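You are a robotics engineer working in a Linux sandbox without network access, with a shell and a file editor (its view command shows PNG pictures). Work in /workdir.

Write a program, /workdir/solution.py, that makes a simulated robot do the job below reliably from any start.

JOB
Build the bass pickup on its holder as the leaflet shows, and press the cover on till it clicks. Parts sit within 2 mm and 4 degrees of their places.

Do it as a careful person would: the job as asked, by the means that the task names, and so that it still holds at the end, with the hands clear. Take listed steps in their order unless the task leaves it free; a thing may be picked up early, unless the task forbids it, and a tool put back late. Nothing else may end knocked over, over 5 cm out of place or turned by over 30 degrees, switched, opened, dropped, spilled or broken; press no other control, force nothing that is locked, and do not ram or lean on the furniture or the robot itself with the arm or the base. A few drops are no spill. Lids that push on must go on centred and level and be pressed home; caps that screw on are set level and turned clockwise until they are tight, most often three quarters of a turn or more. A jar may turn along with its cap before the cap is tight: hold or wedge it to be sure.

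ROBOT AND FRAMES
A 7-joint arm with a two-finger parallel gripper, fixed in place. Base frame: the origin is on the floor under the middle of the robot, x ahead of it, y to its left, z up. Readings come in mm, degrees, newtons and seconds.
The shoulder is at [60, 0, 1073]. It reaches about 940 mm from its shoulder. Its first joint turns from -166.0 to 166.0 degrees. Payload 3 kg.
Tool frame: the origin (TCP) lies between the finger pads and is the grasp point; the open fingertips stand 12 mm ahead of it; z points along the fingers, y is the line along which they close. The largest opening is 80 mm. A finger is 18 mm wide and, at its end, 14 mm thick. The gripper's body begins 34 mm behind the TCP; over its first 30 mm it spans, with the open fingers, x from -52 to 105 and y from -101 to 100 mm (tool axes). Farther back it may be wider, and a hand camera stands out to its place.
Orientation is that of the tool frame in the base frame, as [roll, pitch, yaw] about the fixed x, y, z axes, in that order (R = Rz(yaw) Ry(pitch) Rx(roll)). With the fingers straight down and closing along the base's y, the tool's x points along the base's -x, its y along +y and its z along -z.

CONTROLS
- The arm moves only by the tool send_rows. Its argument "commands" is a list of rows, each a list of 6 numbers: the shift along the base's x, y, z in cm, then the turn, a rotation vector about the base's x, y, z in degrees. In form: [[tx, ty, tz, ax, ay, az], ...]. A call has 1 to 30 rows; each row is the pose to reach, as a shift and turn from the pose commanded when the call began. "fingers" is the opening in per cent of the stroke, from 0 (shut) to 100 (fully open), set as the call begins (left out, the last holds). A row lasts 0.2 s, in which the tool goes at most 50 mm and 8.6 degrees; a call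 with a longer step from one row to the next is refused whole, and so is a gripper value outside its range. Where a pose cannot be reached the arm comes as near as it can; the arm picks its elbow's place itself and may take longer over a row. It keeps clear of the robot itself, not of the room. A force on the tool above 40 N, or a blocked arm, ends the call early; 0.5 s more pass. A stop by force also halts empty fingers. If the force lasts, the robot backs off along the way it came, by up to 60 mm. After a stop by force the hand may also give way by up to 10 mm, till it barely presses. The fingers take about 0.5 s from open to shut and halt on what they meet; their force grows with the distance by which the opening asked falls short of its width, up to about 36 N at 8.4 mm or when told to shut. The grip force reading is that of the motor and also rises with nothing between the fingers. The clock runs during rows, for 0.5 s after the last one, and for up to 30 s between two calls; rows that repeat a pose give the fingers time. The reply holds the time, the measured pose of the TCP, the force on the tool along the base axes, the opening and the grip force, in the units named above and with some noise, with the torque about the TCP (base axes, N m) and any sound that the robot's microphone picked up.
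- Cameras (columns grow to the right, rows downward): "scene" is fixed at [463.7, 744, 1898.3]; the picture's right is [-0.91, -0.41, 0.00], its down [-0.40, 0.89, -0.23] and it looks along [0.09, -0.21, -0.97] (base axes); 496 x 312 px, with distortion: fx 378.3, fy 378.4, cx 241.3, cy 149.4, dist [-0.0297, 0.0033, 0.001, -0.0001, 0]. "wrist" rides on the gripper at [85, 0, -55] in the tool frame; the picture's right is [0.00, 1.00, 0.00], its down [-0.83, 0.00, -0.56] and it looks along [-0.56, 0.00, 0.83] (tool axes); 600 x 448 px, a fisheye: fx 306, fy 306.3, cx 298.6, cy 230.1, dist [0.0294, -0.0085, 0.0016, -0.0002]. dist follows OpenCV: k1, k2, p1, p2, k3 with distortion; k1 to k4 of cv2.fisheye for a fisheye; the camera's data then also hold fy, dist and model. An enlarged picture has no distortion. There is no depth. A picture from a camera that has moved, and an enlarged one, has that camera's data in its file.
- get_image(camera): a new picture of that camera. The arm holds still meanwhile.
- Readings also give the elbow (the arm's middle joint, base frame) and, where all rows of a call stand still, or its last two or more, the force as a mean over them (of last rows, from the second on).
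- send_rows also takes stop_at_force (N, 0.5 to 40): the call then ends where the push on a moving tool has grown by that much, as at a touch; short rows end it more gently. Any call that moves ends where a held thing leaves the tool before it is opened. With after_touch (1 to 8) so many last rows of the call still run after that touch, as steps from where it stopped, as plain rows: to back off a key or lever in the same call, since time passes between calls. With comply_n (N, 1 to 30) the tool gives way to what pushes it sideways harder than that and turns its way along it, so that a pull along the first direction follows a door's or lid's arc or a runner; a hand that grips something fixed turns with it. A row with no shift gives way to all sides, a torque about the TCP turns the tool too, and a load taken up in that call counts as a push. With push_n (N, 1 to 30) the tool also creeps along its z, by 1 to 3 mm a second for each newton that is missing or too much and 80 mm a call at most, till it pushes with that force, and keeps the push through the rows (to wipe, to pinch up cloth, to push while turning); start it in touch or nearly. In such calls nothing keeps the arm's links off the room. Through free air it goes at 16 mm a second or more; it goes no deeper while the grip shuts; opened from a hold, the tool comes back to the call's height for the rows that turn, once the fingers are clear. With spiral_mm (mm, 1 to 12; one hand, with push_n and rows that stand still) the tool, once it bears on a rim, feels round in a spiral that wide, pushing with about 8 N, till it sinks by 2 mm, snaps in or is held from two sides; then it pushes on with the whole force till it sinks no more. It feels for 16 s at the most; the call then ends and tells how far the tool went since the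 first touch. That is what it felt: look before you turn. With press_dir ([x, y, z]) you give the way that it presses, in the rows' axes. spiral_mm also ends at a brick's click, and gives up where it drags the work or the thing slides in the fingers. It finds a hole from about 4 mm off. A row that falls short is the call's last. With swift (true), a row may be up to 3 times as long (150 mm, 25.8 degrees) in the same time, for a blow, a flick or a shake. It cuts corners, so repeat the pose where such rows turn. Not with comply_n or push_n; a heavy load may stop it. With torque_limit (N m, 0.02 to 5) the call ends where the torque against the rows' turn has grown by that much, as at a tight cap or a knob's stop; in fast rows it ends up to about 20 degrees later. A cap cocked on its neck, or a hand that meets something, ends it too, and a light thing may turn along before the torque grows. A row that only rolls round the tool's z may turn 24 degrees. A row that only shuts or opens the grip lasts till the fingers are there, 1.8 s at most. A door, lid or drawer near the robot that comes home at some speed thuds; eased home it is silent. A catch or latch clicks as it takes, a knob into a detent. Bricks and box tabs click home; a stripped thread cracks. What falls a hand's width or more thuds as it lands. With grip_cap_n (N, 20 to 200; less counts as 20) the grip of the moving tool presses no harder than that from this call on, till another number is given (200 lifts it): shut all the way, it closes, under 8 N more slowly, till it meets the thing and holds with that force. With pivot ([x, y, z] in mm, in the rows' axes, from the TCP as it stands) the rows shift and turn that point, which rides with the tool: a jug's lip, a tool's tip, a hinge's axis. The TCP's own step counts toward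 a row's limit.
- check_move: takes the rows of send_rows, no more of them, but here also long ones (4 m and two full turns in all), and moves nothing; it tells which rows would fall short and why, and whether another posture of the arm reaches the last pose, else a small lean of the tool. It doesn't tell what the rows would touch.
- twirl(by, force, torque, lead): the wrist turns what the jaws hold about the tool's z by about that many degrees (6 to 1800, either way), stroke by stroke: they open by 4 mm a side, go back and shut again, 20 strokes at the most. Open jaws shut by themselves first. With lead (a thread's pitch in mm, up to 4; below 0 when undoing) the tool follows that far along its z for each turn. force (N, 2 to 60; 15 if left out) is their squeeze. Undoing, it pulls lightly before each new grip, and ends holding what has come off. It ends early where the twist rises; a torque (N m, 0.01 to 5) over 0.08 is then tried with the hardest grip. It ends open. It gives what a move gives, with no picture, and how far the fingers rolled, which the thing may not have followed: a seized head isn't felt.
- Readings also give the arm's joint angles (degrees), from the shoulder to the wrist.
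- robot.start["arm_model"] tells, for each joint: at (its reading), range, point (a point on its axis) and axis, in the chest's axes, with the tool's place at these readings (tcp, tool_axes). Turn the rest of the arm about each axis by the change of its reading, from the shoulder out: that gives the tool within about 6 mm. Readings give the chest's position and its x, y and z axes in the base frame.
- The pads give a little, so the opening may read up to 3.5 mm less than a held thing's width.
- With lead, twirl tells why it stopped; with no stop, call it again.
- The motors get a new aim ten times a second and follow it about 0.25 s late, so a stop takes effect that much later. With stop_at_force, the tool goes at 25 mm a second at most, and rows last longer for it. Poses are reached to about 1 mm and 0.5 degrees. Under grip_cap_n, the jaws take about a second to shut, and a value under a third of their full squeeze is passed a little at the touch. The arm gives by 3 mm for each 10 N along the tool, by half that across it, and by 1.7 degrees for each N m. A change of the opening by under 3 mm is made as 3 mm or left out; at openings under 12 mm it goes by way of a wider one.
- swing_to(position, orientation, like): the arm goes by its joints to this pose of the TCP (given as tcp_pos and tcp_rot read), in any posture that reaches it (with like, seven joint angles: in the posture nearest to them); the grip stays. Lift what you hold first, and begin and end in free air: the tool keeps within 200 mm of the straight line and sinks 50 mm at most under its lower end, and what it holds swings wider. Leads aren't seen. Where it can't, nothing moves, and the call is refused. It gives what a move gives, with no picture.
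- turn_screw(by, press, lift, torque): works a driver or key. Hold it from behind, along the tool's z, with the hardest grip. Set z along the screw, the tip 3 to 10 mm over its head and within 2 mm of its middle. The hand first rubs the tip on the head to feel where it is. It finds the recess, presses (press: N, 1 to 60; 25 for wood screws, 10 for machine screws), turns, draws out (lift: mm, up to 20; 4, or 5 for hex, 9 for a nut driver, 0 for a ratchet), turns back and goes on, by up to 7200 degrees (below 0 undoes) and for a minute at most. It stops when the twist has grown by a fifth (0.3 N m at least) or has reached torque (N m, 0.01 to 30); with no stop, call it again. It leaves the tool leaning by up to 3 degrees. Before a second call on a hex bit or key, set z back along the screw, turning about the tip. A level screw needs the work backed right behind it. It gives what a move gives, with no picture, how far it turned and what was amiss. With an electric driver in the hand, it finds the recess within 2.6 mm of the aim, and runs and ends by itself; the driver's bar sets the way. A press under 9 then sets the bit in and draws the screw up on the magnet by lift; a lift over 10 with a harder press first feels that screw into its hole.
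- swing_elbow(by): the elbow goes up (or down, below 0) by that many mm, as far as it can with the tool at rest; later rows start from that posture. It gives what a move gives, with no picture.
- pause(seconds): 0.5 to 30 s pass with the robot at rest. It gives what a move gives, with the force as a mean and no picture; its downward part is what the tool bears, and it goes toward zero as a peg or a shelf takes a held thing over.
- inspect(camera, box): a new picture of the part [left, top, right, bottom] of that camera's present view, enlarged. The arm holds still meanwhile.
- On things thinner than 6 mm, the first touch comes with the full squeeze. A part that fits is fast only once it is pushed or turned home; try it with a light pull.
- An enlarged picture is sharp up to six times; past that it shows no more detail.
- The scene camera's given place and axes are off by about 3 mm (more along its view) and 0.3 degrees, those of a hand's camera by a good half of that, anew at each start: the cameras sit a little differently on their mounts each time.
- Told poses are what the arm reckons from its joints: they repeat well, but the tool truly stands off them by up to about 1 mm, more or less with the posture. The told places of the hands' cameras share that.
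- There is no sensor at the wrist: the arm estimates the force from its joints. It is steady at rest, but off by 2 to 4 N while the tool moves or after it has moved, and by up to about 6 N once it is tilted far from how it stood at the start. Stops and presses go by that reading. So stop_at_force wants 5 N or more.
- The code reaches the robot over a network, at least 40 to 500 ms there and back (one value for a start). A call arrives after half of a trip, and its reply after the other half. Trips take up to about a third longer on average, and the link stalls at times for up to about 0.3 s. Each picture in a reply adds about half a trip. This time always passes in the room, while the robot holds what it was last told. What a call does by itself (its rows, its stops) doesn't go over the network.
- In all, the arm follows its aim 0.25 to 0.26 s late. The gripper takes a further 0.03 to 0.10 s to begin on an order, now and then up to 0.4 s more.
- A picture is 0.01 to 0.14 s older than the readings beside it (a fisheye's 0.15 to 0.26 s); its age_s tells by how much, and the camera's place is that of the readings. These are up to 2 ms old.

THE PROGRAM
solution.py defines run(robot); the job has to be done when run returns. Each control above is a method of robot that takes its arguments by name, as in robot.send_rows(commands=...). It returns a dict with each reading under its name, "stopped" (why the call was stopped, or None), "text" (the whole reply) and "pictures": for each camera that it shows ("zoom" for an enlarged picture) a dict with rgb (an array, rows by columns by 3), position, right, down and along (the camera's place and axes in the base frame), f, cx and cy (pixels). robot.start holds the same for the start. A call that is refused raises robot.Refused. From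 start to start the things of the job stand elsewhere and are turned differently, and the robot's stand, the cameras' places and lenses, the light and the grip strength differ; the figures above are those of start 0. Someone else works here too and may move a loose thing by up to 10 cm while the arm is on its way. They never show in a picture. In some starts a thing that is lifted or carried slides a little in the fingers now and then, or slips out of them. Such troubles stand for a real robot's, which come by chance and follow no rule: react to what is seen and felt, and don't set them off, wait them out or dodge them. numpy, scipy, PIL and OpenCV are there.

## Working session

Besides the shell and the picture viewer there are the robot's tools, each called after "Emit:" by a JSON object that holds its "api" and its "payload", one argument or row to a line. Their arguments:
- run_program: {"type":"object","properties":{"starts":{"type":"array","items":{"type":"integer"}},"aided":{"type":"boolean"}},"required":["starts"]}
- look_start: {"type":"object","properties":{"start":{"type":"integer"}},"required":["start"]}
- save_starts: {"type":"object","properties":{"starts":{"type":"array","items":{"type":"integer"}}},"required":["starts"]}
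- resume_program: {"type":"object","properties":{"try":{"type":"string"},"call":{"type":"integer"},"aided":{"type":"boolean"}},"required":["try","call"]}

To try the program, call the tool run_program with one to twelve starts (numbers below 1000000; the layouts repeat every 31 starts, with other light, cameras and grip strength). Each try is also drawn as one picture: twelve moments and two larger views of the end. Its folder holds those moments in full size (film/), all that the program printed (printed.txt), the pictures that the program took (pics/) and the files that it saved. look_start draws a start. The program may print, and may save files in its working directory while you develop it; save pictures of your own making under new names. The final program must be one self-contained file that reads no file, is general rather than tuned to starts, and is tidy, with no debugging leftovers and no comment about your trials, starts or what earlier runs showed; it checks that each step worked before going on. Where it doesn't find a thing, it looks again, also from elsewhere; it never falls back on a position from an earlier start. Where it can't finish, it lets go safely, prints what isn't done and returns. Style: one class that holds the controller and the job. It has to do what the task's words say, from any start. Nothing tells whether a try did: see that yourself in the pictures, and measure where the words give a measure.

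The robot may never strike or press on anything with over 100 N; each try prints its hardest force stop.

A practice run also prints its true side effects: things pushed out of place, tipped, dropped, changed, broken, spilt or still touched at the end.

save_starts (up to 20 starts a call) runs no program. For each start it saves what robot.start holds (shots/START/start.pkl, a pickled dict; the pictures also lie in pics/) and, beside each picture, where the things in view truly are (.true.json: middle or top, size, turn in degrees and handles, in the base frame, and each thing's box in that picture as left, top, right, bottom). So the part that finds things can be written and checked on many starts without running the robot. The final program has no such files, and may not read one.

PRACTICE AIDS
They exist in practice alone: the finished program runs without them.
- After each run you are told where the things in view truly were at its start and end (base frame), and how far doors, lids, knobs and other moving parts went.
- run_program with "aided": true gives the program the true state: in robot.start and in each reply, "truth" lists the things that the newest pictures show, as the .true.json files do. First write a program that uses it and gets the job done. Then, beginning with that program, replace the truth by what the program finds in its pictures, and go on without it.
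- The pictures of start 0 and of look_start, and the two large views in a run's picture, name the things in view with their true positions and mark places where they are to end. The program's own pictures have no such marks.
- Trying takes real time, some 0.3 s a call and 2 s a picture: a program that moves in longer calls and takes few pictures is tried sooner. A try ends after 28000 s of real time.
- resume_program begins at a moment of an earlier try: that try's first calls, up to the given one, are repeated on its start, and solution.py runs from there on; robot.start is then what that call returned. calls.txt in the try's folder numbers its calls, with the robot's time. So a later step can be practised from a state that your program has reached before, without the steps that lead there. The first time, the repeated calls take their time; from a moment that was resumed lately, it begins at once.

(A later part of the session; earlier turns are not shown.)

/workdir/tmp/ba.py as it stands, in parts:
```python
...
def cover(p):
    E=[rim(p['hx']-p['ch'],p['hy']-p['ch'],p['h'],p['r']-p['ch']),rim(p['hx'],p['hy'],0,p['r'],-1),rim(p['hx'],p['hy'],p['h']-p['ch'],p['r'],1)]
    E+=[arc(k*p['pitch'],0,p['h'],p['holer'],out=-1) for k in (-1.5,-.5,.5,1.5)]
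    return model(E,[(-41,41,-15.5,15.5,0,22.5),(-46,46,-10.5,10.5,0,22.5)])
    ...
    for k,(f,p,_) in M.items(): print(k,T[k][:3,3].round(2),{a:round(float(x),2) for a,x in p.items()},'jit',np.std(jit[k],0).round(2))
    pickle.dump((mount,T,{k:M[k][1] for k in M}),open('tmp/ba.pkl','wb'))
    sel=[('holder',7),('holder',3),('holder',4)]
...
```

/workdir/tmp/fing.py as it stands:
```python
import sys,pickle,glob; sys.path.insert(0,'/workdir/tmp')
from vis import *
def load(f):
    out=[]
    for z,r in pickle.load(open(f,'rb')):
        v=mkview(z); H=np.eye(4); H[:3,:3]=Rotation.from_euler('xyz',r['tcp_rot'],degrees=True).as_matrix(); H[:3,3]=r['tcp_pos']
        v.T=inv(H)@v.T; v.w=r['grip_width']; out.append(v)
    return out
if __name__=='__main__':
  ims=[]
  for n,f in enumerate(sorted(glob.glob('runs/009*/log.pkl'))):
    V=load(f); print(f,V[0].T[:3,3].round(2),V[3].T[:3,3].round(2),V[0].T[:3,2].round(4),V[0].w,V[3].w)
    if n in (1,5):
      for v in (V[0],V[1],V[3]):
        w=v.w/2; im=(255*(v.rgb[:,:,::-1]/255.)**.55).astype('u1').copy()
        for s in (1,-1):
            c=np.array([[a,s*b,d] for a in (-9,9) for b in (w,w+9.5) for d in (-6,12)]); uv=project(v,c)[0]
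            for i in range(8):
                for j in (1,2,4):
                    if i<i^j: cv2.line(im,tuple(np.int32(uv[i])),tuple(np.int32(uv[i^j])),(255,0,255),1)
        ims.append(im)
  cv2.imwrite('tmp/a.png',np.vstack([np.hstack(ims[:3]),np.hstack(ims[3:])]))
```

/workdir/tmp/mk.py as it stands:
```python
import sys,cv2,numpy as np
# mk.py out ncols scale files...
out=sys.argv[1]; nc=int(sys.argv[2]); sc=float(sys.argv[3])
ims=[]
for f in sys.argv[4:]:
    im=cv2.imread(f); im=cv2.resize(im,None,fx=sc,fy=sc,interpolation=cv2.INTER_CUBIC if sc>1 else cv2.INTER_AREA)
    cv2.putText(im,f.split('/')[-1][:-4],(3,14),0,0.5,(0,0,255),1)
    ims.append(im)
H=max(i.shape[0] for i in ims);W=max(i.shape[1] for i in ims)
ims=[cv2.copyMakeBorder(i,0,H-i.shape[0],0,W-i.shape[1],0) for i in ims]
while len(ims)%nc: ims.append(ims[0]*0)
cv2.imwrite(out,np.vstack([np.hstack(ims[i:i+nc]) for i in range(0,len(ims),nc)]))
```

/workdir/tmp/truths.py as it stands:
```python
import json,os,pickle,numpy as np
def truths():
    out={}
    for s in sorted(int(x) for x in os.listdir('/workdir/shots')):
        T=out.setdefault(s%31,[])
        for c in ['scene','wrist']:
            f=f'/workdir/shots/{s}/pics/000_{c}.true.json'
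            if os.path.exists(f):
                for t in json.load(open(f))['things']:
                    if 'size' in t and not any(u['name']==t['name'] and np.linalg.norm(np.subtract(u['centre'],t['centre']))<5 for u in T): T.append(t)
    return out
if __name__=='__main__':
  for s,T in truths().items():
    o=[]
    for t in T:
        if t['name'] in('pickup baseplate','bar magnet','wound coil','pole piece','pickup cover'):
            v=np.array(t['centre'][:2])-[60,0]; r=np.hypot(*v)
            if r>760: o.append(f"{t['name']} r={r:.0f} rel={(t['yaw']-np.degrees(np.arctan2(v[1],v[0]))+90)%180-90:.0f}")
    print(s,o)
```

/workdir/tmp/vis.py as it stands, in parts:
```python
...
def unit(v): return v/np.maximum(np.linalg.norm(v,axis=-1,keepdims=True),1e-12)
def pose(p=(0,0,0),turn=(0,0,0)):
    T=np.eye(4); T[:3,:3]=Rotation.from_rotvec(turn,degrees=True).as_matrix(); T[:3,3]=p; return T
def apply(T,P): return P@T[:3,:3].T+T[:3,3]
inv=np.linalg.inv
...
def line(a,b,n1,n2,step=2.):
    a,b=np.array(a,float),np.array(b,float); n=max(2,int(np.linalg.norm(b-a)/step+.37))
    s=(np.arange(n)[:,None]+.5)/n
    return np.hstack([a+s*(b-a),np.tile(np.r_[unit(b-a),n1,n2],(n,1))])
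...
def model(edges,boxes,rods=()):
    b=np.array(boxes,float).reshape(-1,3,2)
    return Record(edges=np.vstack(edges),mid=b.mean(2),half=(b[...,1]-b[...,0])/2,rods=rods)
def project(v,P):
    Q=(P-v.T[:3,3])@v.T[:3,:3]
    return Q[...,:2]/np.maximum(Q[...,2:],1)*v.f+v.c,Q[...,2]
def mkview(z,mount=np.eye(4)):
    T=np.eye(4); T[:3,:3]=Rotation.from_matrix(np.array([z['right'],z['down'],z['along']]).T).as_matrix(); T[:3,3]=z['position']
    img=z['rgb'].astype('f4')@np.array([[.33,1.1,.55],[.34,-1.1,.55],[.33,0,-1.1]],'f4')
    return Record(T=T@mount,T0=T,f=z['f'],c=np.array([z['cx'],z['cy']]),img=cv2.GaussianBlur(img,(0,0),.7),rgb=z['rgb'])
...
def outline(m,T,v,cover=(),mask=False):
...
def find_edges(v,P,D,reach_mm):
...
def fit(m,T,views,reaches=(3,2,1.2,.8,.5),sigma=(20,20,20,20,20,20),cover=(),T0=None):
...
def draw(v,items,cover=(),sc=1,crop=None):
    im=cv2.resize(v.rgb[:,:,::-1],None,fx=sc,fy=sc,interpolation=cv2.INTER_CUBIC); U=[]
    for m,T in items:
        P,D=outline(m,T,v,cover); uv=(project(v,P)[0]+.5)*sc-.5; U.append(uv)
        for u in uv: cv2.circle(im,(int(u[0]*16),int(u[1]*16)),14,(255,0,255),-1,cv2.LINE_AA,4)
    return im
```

View /workdir/tmp/a.png

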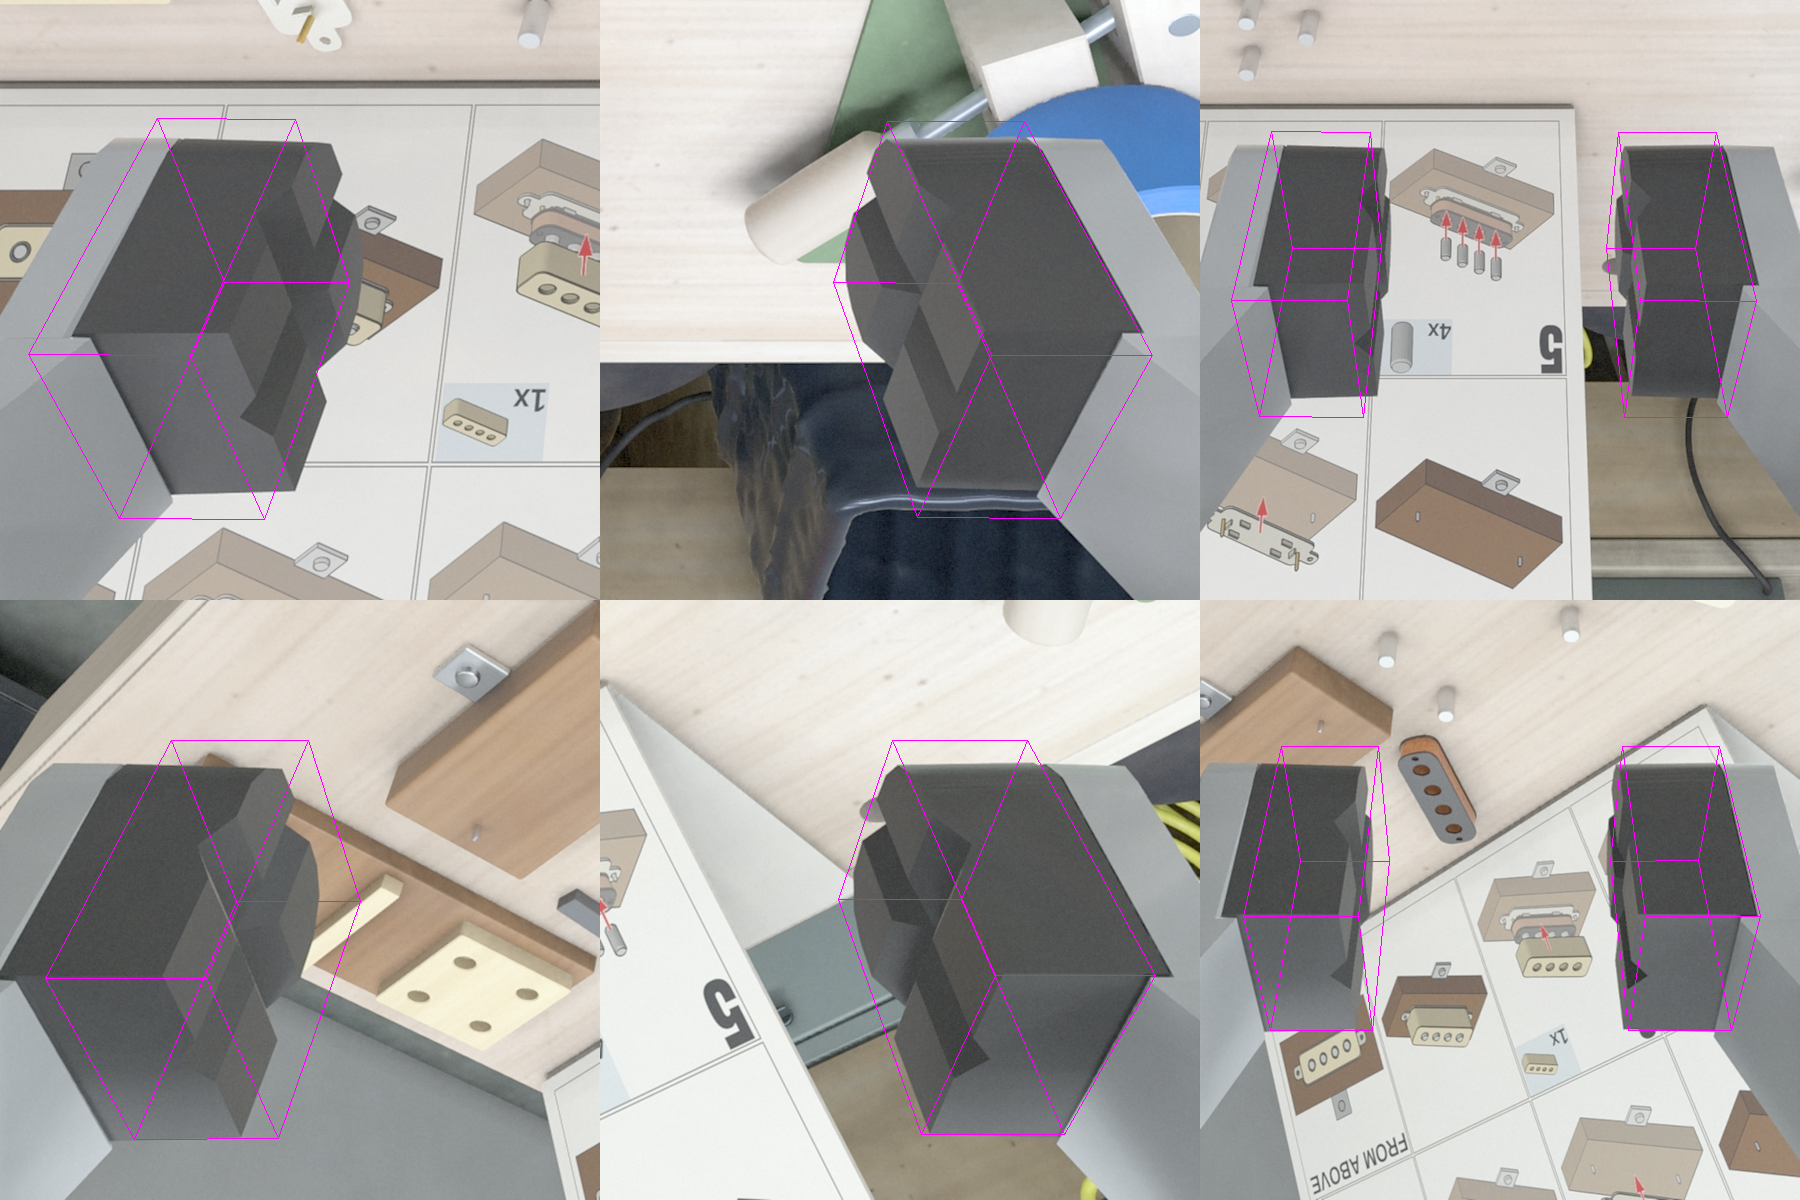

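```bash
cd /workdir; cat > tmp/fing2.py <<'E'
import sys,pickle,glob; sys.path.insert(0,'/workdir/tmp')
from fing import *
X=np.array([1.,0,0])
def pads(p,w):
    E=[]
    for s in (1,-1):
        y=lambda d:s*(w/2+d)
        E+=[line((p['xa'],y(p['ya']),-4.5),(p['xa'],y(p['ya']),7),X,X,.6),line((7,y(p['yb']),p['zb']),(-7,y(p['yb']),p['zb']),X,X,.6),
            line((p['xc'],y(1),11.2),(p['xc'],y(13),11.2),X,X,.6),line((p['xd'],y(.7),p['zb']),(p['xd'],y(7.5),p['zb']),X,X,.6),line((p['xa'],y(.7),p['zb']),(p['xa'],y(13),p['zb']),X,X,.6),
            line((p['xa'],y(p['yi']),-5),(p['xa'],y(p['yi']),0),X,X,.6),line((p['xd'],y(p['yi']),-5),(p['xd'],y(p['yi']),0),X,X,.6)]
    return model(E,[(0,0,0,0,0,0)])
p=dict(xa=8.8,ya=9.5,yb=8.3,zb=-5.6,xc=7.6,xd=-8.8,yi=0)
D=[load(f) for f in sorted(glob.glob('runs/009*/log.pkl'))]
for V in D:
    for v in V[:3]: v.w=80.
    V[3].w=24.
T=[]
for V in D:
    c=[fit(pads(p,80),pose([a*.7,b,a*.7]),V[:3],(2,1.5,1,.6),(3,3,3,.01,.01,.01),T0=np.eye(4)) for a in (-2,0,2) for b in (-2,0,2)]
    t,s=max(c,key=lambda x:x[1]); T.append(t); print(t[:3,3].round(2),round(s,2))
for reach in [1,1,.8,.6,.5,.4,.4,.3,.3,.3,.3,.3]:
    n=len(p)+3*len(D); A=np.zeros((n,n)); b=np.zeros(n); sc_=[]
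    for k,V in enumerate(D):
        for v in V:
            m=pads(p,v.w); ok=outline(m,T[k],v,mask=True); P,Dd=outline(m,T[k],v)
            N,off,st,gain=find_edges(v,P,Dd,reach); sc=np.maximum(reach*.4,.6/gain)[:,None]
            w=st/(1+(off/sc)**2)**2; kk=w.argmax(1); i=np.arange(len(kk)); r=off[i,kk]; w=w[i,kk]; sc_.append(w.mean())
            J=np.zeros((len(P),n)); J[:,len(p)+3*k:len(p)+3*k+3]=N
            for j,a in enumerate(p): J[:,j]=((pads({**p,a:p[a]+1e-5},v.w).edges-m.edges)[ok,:3]*N).sum(1)/1e-5
            A+=J.T@(J*w[:,None]); b+=J.T@(w*r)
        s=slice(len(p)+3*k,len(p)+3*k+3); A[s,s]+=np.eye(3)*.05; b[s]-=T[k][:3,3]*.05
    A[0,0]+=1e4
    d=np.linalg.solve(A,b)
    for j,a in enumerate(p): p[a]+=d[j]
    for k in range(len(D)): T[k][:3,3]+=d[len(p)+3*k:][:3]
print({a:round(float(x),2) for a,x in p.items()},np.mean(sc_))
for k,V in enumerate(D):
    print(T[k][:3,3].round(2),(V[0].T[:3,3]-T[k][:3,3]).round(2),[(np.round(fit(pads(p,U[0].w),T[k],U,(1,.6,.4),(3,3,3,.01,.01,.01))[0][:3,3]-T[k][:3,3],2)).tolist() for U in (V[:2],V[2:3],V[3:])])
print(np.mean([t[:3,3] for t in T],0))
ims=[draw(v,[(pads(p,v.w),T[k])]) for k in (1,) for v in (D[k][0],D[k][2],D[k][3])]
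cv2.imwrite('tmp/a.png',np.hstack(ims))
E
python3 tmp/fing2.py
```

```text
[ 0.41 -3.33 -1.75] 0.56
[-1.02  0.98  1.74] 0.44
[ 1.16 -1.21  0.8 ] 0.43
[-0.54 -0.27 -0.29] 0.52
[ 0.12 -2.94  0.64] 0.46
[ 1.43 -2.19 -1.25] 0.45
[-1.08  1.11  1.  ] 0.43
[-0.96  2.61 -0.03] 0.51
{'xa': 8.8, 'ya': 9.33, 'yb': 8.24, 'zb': -5.6, 'xc': 6.85, 'xd': -8.68, 'yi': -0.11} 0.5066463216273804
[ 0.59 -3.32 -1.84] [ 84.42   2.42 -53.35] [[-0.01, 0.03, -0.01], [0.03, -0.03, -0.04], [-0.32, -0.04, 0.28]]
[-0.76  0.96  1.74] [ 84.76  -0.96 -57.14] [[-0.02, 0.0, -0.05], [0.02, 0.03, -0.0], [-0.2, -0.03, 0.22]]
[ 1.73 -1.22  0.75] [ 83.67   0.52 -56.  ] [[-0.28, 0.12, 0.18], [-0.16, 0.05, 0.01], [0.28, 0.06, -0.14]]
[-0.31 -0.27 -0.37] [ 8.471e+01 -8.000e-02 -5.473e+01] [[-0.01, 0.03, -0.01], [0.01, -0.03, -0.0], [0.01, 0.01, 0.0]]
[ 0.46 -3.02  0.77] [ 84.64   1.96 -55.97] [[0.09, 0.05, 0.15], [-0.06, 0.12, 0.3], [0.15, -0.01, -0.02]]
[ 3.04 -1.35 -2.05] [ 82.66   0.66 -53.04] [[0.51, 0.35, -0.39], [0.48, 0.31, -0.37], [0.04, 0.28, 0.05]]
[-0.78  1.13  0.99] [ 85.98  -0.22 -55.99] [[-0.04, 0.03, -0.06], [-0.0, -0.05, 0.01], [-0.2, 0.01, 0.19]]
[-0.73  2.61 -0.12] [ 85.43  -1.86 -55.02] [[0.03, 0.02, -0.07], [-0.03, -0.01, 0.07], [0.21, 0.0, -0.1]]
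[ 0.40429436 -0.56087669 -0.01866617]
```

View /workdir/tmp/a.png

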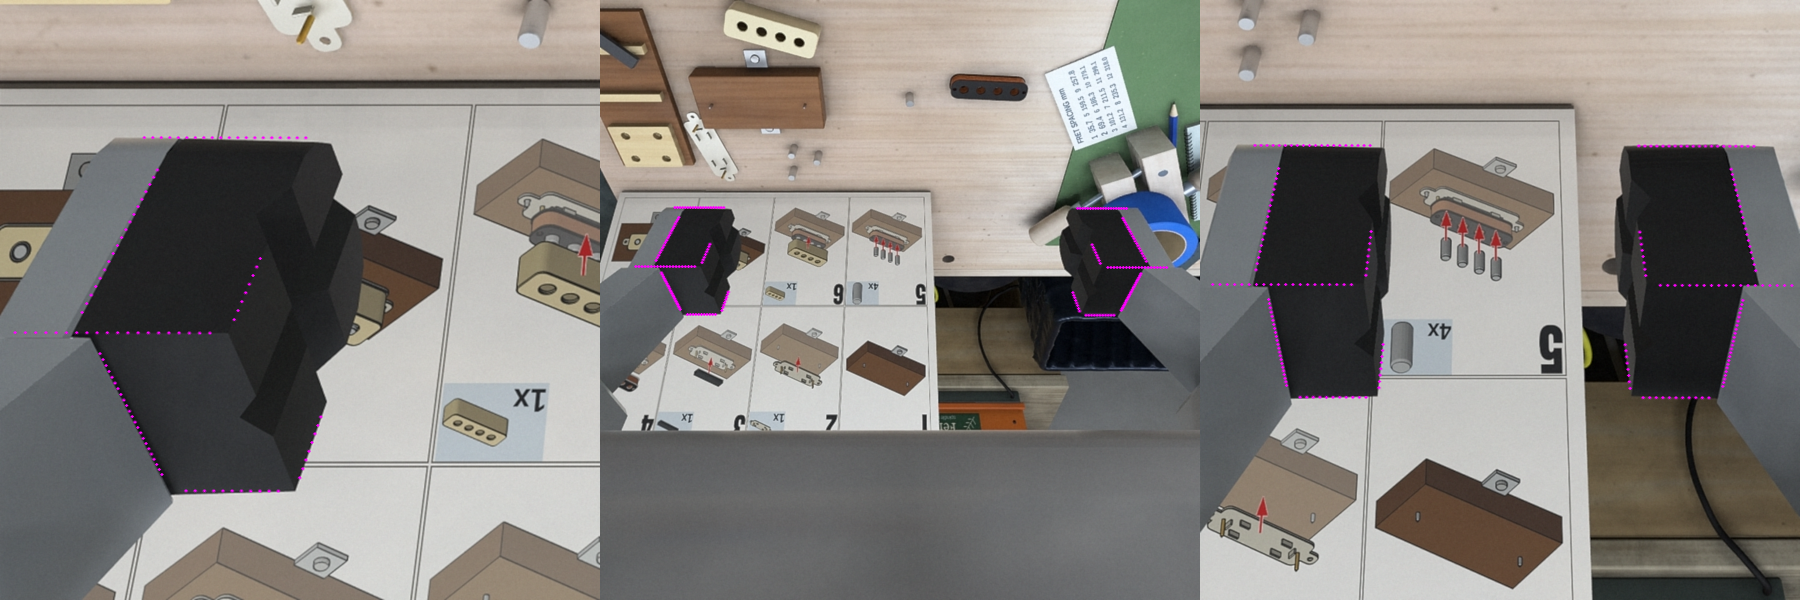

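```bash
cd /workdir; python3 - <<'E'
s=open('tmp/fing2.py').read()
s=s.replace("line((p['xc'],y(1),11.2),(p['xc'],y(13),11.2),X,X,.6)","line((p['xc'],y(1),11.2),(p['xe'],y(9),11.2),X,X,.6)").replace("(p['xa'],y(13),p['zb'])","(p['xa'],y(9),p['zb'])")
s=s.replace("p=dict(xa=8.8,ya=9.5,yb=8.3,zb=-5.6,xc=7.6,xd=-8.8,yi=0)","p=dict(xa=8.8,ya=9.33,yb=8.24,zb=-5.6,xc=6.5,xe=6.7,xd=-8.68,yi=-.1)")
s=s.replace("c=[fit(pads(p,80),pose([a*.7,b,a*.7]),V[:3],(2,1.5,1,.6),(3,3,3,.01,.01,.01),T0=np.eye(4)) for a in (-2,0,2) for b in (-2,0,2)]","c=[fit(pads(p,80),pose([a*.55+.83*e,b,a*.83-.55*e]),V[:2],(3,2,1.5,1,.6),(3,3,3,.2,.2,.2),T0=np.eye(4)) for a in (-2,0,2) for b in (-2.5,0,2.5) for e in (-2,2)]")
s=s.replace("(3,3,3,.01,.01,.01))[0]","(3,3,3,.2,.2,.2))[0]").replace("print(t[:3,3].round(2),round(s,2))","print(t[:3,3].round(2),round(s,2),sum(x[1]>s-.02 for x in c),Rotation.from_matrix(t[:3,:3]).as_rotvec(degrees=True).round(2))")
open('tmp/fing2.py','w').write(s)
E
python3 tmp/fing2.py
```

```text
[ 0.61 -3.28 -1.83] 0.75 5 [ 0.01 -0.02  0.  ]
[-0.73  0.97  1.72] 0.71 15 [ 0.07 -0.01 -0.03]
[ 1.57 -1.12  0.84] 0.71 16 [ 0.16 -0.   -0.08]
[-0.3  -0.24 -0.36] 0.72 16 [ 0.04 -0.03 -0.02]
[ 0.35 -2.93  0.73] 0.68 9 [ 0.21  0.   -0.11]
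[ 3.56 -1.   -2.41] 0.69 13 [-0.   -0.02  0.  ]
[-0.78  1.16  0.96] 0.66 17 [ 0.08  0.02 -0.03]
[-0.67  2.62 -0.18] 0.77 11 [-0.02 -0.01 -0.01]
{'xa': 8.8, 'ya': 9.27, 'yb': 8.25, 'zb': -5.67, 'xc': 6.56, 'xe': 6.76, 'xd': -8.7, 'yi': -0.15} 0.6565022502293518
[ 0.68 -3.32 -1.79] [ 84.33   2.42 -53.41] [[-0.02, 0.04, -0.01], [0.02, -0.02, -0.01], [-0.15, -0.01, 0.15]]
[-0.67  0.97  1.79] [ 84.67  -0.97 -57.19] [[0.0, 0.0, -0.01], [0.0, 0.04, 0.02], [-0.04, -0.04, 0.08]]
[ 1.68 -1.15  0.86] [ 83.72   0.45 -56.11] [[-0.04, 0.03, 0.01], [0.01, -0.01, -0.0], [0.48, 0.1, -0.3]]
[-0.24 -0.27 -0.32] [ 8.464e+01 -8.000e-02 -5.478e+01] [[-0.0, 0.03, -0.01], [-0.0, -0.03, 0.0], [0.09, 0.01, -0.07]]
[ 0.57 -3.    0.78] [ 84.53   1.95 -55.98] [[-0.13, 0.06, -0.0], [-0.09, 0.02, 0.02], [0.14, -0.02, -0.06]]
[ 3.6  -1.03 -2.34] [ 82.1    0.33 -52.76] [[0.02, 0.02, -0.04], [0.01, -0.02, -0.01], [-0.29, -0.04, 0.25]]
[-0.69  1.13  1.03] [ 85.89  -0.22 -56.03] [[-0.01, 0.03, -0.01], [-0.02, -0.04, 0.02], [-0.06, 0.01, 0.08]]
[-0.66  2.6  -0.06] [ 85.36  -1.86 -55.08] [[0.04, 0.01, -0.07], [-0.02, -0.01, 0.08], [0.2, 0.03, -0.13]]
[ 0.53339127 -0.50892191 -0.0061787 ]
```

```bash
cd /workdir; cat > tmp/leaf.py <<'E'
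import sys,pickle,json; sys.path.insert(0,'/workdir/tmp')
from vis import *
def loadpic(f):
    z=json.load(open(f+'.json')); z={k:(np.array(v) if isinstance(v,list) else v) for k,v in z.items()}; z['rgb']=cv2.imread(f+'.png')[:,:,::-1].copy(); return z
def hit(v,uv,z):
    d=v.T[:3,:3]@np.r_[(np.array(uv)-v.c)/v.f,1]; return v.T[:3,3]+d*(z-v.T[2,3])/d[2]
def rect(v,T,x0,x1,y0,y1,s):
    X,Y=np.meshgrid(np.arange(x0,x1,1/s),np.arange(y1,y0,-1/s)); uv=project(v,apply(T,np.dstack([X,Y,0*X])))[0].astype('f4')
    im=cv2.remap(v.rgb[:,:,::-1],uv,None,cv2.INTER_CUBIC)
    for x in range(x0//20*20+20,x1,20): cv2.line(im,(int((x-x0)*s),0),(int((x-x0)*s),8),(0,0,255)); cv2.putText(im,str(x),(int((x-x0)*s)-10,20),0,.35,(0,0,255))
    for y in range(y0//20*20+20,y1,20): cv2.line(im,(0,int((y1-y)*s)),(8,int((y1-y)*s)),(0,0,255)); cv2.putText(im,str(y),(9,int((y1-y)*s)+4),0,.35,(0,0,255))
    return im
if __name__=='__main__':
    v=mkview(loadpic('runs/004_start4/pics/001_zoom'))
    for uv,z in [((249,15),1165),((584,256),1165),((149,240),900),((422,467),900)]: print(hit(v,np.array(uv)/1.5,z).round(1))
    a=np.degrees(np.arctan2(265,186)); T=pose([505,304.5,900],[0,0,180])@pose([0,0,0],[a,0,0])
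    im=rect(v,T,-230,230,-20,345,2)
    mount=pickle.load(open('tmp/ba.pkl','rb'))[0]
    v=mkview(loadpic('runs/004_start4/pics/007_zoom'))
    im2=rect(v,pose([372,427,917],[0,0,177]),-60,60,-115,115,4)
    im=cv2.copyMakeBorder(im,0,im2.shape[0]-im.shape[0],0,0,0)
    cv2.imwrite('tmp/a.png',np.hstack([im,im2]))
E
python3 tmp/leaf.py
```

```text
[ 716.5  159.6 1165. ]
[ 297.8  159.3 1165. ]
[709.5 308.9 900. ]
[289.2 295.6 900. ]
```

View /workdir/tmp/a.png

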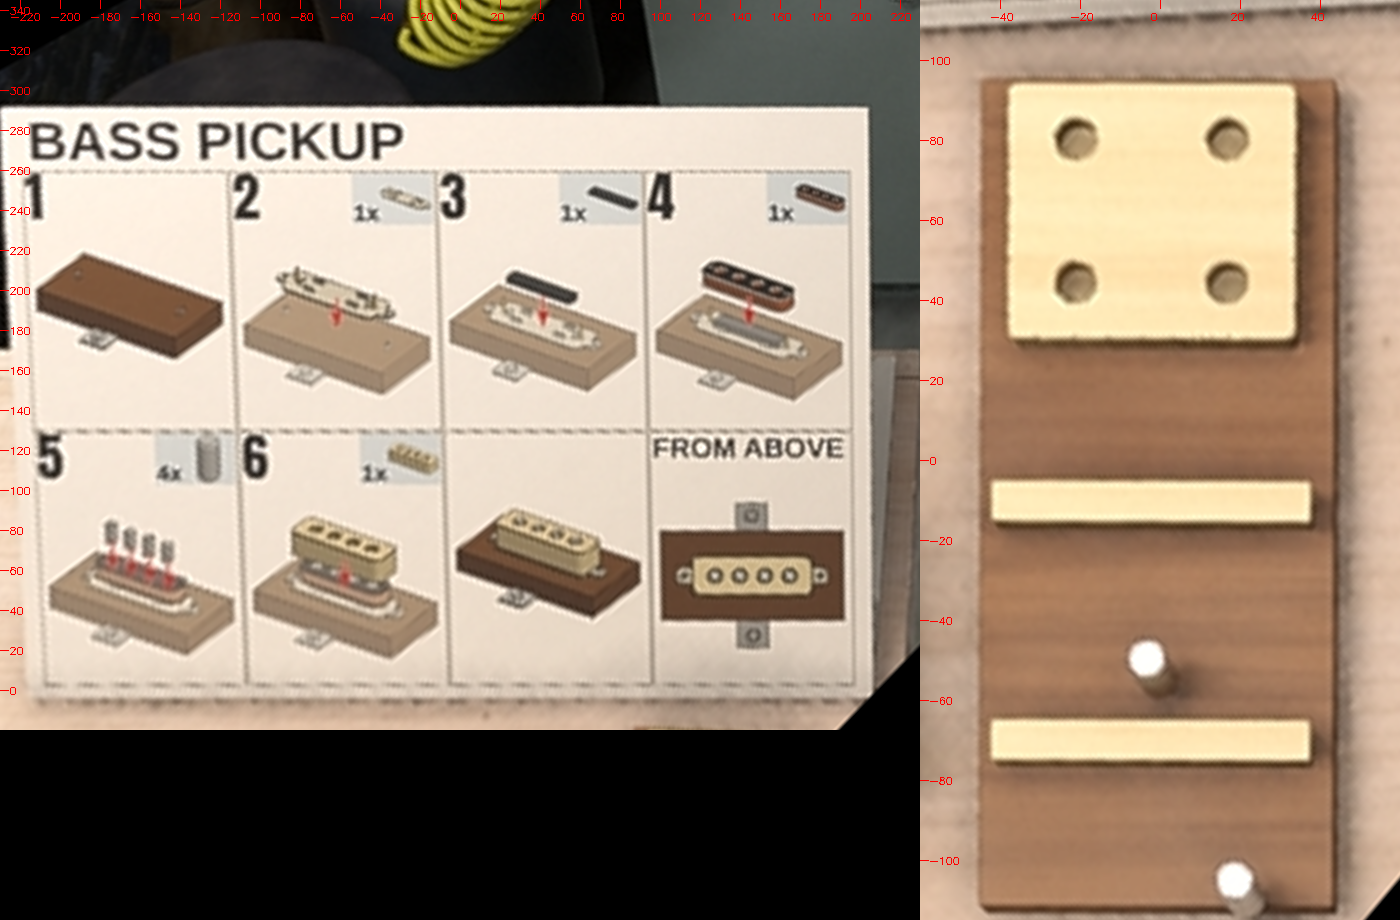

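```bash
cd /workdir; cat > tmp/leaf2.py <<'E'
from leaf import *
v=mkview(loadpic('runs/004_start4/pics/001_zoom'))
T=pose([505,304.5,901.5],[0,0,180])@pose([0,0,0],[62,0,0])
im=rect(v,T,-230,230,-20,320,2)
mount=pickle.load(open('tmp/ba.pkl','rb'))[0]
L=pickle.load(open('runs/008_start10/log.pkl','rb'))
v=mkview(L[0][1],pose(mount[:3],mount[3:6]))
z=loadpic('runs/009_start41/pics/005_zoom') if 0 else None
v=mkview(pickle.load(open('runs/009_start41/log.pkl','rb'))[2][0]); v.T[:3,3]+=[-.67,-.97,1.79]
ims=[rect(v,pose([488,165,917],[0,0,-90]),-55,55,-113,113,3)]
v=mkview(pickle.load(open('runs/005_start10/log.pkl','rb'))[15][1],pose(mount[:3],mount[3:6]))
ims+=[rect(v,pose([488,165,917],[0,0,-90]),-55,55,-113,113,3)]
v=mkview(pickle.load(open('runs/005_start10/log.pkl','rb'))[0][1],pose(mount[:3],mount[3:6]))
ims+=[rect(v,pose([488,165,917],[0,0,-90]),-55,55,-113,113,3)]
cv2.imwrite('tmp/a.png',np.hstack([im[:678]]+ims))
E
cd tmp; sed -i "s#'runs/#'/workdir/runs/#g; s#'tmp/#'/workdir/tmp/#g" leaf2.py; python3 leaf2.py; cd ..
cat > tmp/kin.py <<'E'
from vis import *
def rodrigues(a,q):
    K=np.cross(np.eye(3),a); return np.eye(3)+np.sin(q)[:,None,None]*K+(1-np.cos(q))[:,None,None]*(K@K)
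class Arm:
    def __init__(s,start):
        m=start['arm_model']; s.q0=np.array(m['at']); s.limits=np.array(m['range']); base=np.array(start['chest position'])
        s.point=np.array(m['point'])+base; s.axis=unit(np.array(m['axis']))
        s.T0=np.eye(4); s.T0[:3,:3]=Rotation.from_matrix(np.array(m['tool_axes']).T).as_matrix(); s.T0[:3,3]=m['tcp']+base
        S,E,W,F=s.point[[1,3,4,6]]; a=s.axis; out=unit(F-W-a[6]*((F-W)@a[6]))
        b=[]
        b+=[(1,S+a[2]*d,60) for d in (60,120,170)]+[(2,S+a[2]*220,58)]
        b+=[(2,E+a[3]*d,58) for d in (-52,0,52)]+[(2,(S+a[2]*240+E)/2+a[3]*d,55) for d in (-30,30)]
        b+=[(3,(W-a[4]*310+E)/2+a[3]*d,55) for d in (-30,30)]+[(4,W-a[4]*d,56) for d in (290,245,200)]
        b+=[(4,W-a[4]*d+a[5]*e,r) for d,e,r in SIDE]+[(4,W,56)]
        b+=[(5,W+out*d,50) for d in (44,88)]+[(5,W+out*88+a[6]*d,46) for d in (-35,45,80)]
        s.link=np.array([x[0] for x in b]); s.ball=np.array([np.r_[x[1],1] for x in b]); s.radius=np.array([x[2] for x in b])
    def frames(s,q):
        q=np.radians(np.atleast_2d(q)-s.q0); T=np.tile(np.eye(4),(len(q),1,1)); out=[]
        for i in range(7):
            M=np.tile(np.eye(4),(len(q),1,1)); M[:,:3,:3]=R=rodrigues(s.axis[i],q[:,i]); M[:,:3,3]=s.point[i]-R@s.point[i]
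            T=T@M; out.append(T)
        return np.stack(out,1)
    def tool(s,q): return s.frames(q)[:,6]@s.T0
    def balls(s,q): return np.einsum('nkij,kj->nki',s.frames(q)[:,s.link,:3],s.ball)
    def solve(s,goal,q,free=(1,1,1,1,1,1,1),rounds=25):
        q=np.array(q,float)
        for k in range(rounds):
            F=s.frames(q); T=F[:,6]@s.T0
            e=np.c_[(goal[:,:3,3]-T[:,:3,3])/300,Rotation.from_matrix(goal[:,:3,:3]@T[:,:3,:3].transpose(0,2,1)).as_rotvec()]
            a=np.einsum('nkij,kj->nki',F[:,:,:3,:3],s.axis); p=np.einsum('nkij,kj->nki',F[:,:,:3,:3],s.point)+F[:,:,:3,3]
            J=np.concatenate([np.cross(a,T[:,None,:3,3]-p)/300,a],2).transpose(0,2,1)*free
            d=(J.transpose(0,2,1)@np.linalg.solve(J@J.transpose(0,2,1)+np.eye(6)*(1e-4+.05*(e*e).sum(1))[:,None,None],e[...,None]))[...,0]
            q+=np.degrees(d/np.maximum(1,abs(d).max(1,keepdims=True)/.5))
            q[:,3]=np.maximum(q[:,3],30)
        q[:,6]=(q[:,6]-s.limits[6].mean()+180)%360-180+s.limits[6].mean()
        return q,np.linalg.norm(e,axis=1)*300
    def postures(s,goals,rolls=(-80,-55,-30,0,30,55,80)):
        G=np.repeat(goals,len(rolls),0); r=np.tile(rolls,len(goals)); v=G[:,:3,3]-s.point[0]
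        az=np.degrees(np.arctan2(v[:,1],v[:,0])); q=np.c_[az-.45*r,0*r+30,r,0*r+85,-.3*r,0*r+70,0*r]
        T=s.tool(q); q[:,6]=np.degrees(np.arctan2((G[:,:3,0]*T[:,:3,1]).sum(1),(G[:,:3,0]*T[:,:3,0]).sum(1)))
        q,e=s.solve(G,q,(1,1,0,1,1,1,1))
        return q,e
SIDE=[(150,45,45),(100,65,38),(50,75,42),(0,70,50)]
def sdf(P,m,T):
    Q=abs(apply(inv(T),P)[...,None,:]-m.mid)-m.half
    return (np.linalg.norm(np.maximum(Q,0),axis=-1)+np.minimum(Q.max(-1),0)).min(-1)
E
cat > tmp/ov.py <<'E'
from kin import *
import pickle
from leaf import loadpic
L=pickle.load(open('/workdir/runs/006_start29/log.pkl','rb')); st=pickle.load(open('/workdir/shots/29/start.pkl','rb')); A=Arm(st)
ims=[]
for z,q,A in [(loadpic('/workdir/runs/006_start29/pics/018_scene'),L[-1][1]['joint angles'],A)]+[(d['pictures']['scene'],d['joint angles'],Arm(d)) for d in [pickle.load(open(f'/workdir/shots/{s}/start.pkl','rb')) for s in (24,10)]]:
    v=mkview(z); im=z['rgb'][:,:,::-1].copy(); uv,d=project(v,A.balls(q)[0])
    for u,dd,r in zip(uv,d,A.radius): cv2.circle(im,tuple(np.int32(u)),int(r*v.f/dd),(255,0,255))
    ims.append(im)
print(A.tool(q)[0,:3,3], Arm(st).tool(L[-1][1]['joint angles'])[0,:3,3],L[-1][1]['tcp_pos'])
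a=cv2.imread('/workdir/tmp/a.png'); b=np.hstack(ims); b=cv2.resize(b,(a.shape[1],int(b.shape[0]*a.shape[1]/b.shape[1]))); cv2.imwrite('/workdir/tmp/a.png',np.vstack([a,b]))
E
cd tmp; python3 ov.py
```

```text
Traceback (most recent call last):
  File "/workdir/tmp/ov.py", line 6, in <module>
    for z,q,A in [(loadpic('/workdir/runs/006_start29/pics/018_scene'),L[-1][1]['joint angles'],A)]+[(d['pictures']['scene'],d['joint angles'],Arm(d)) for d in [pickle.load(open(f'/workdir/shots/{s}/start.pkl','rb')) for s in (24,10)]]:
                                                                       ~~~~~~~~^^^^^^^^^^^^^^^^
KeyError: 'joint angles'
```

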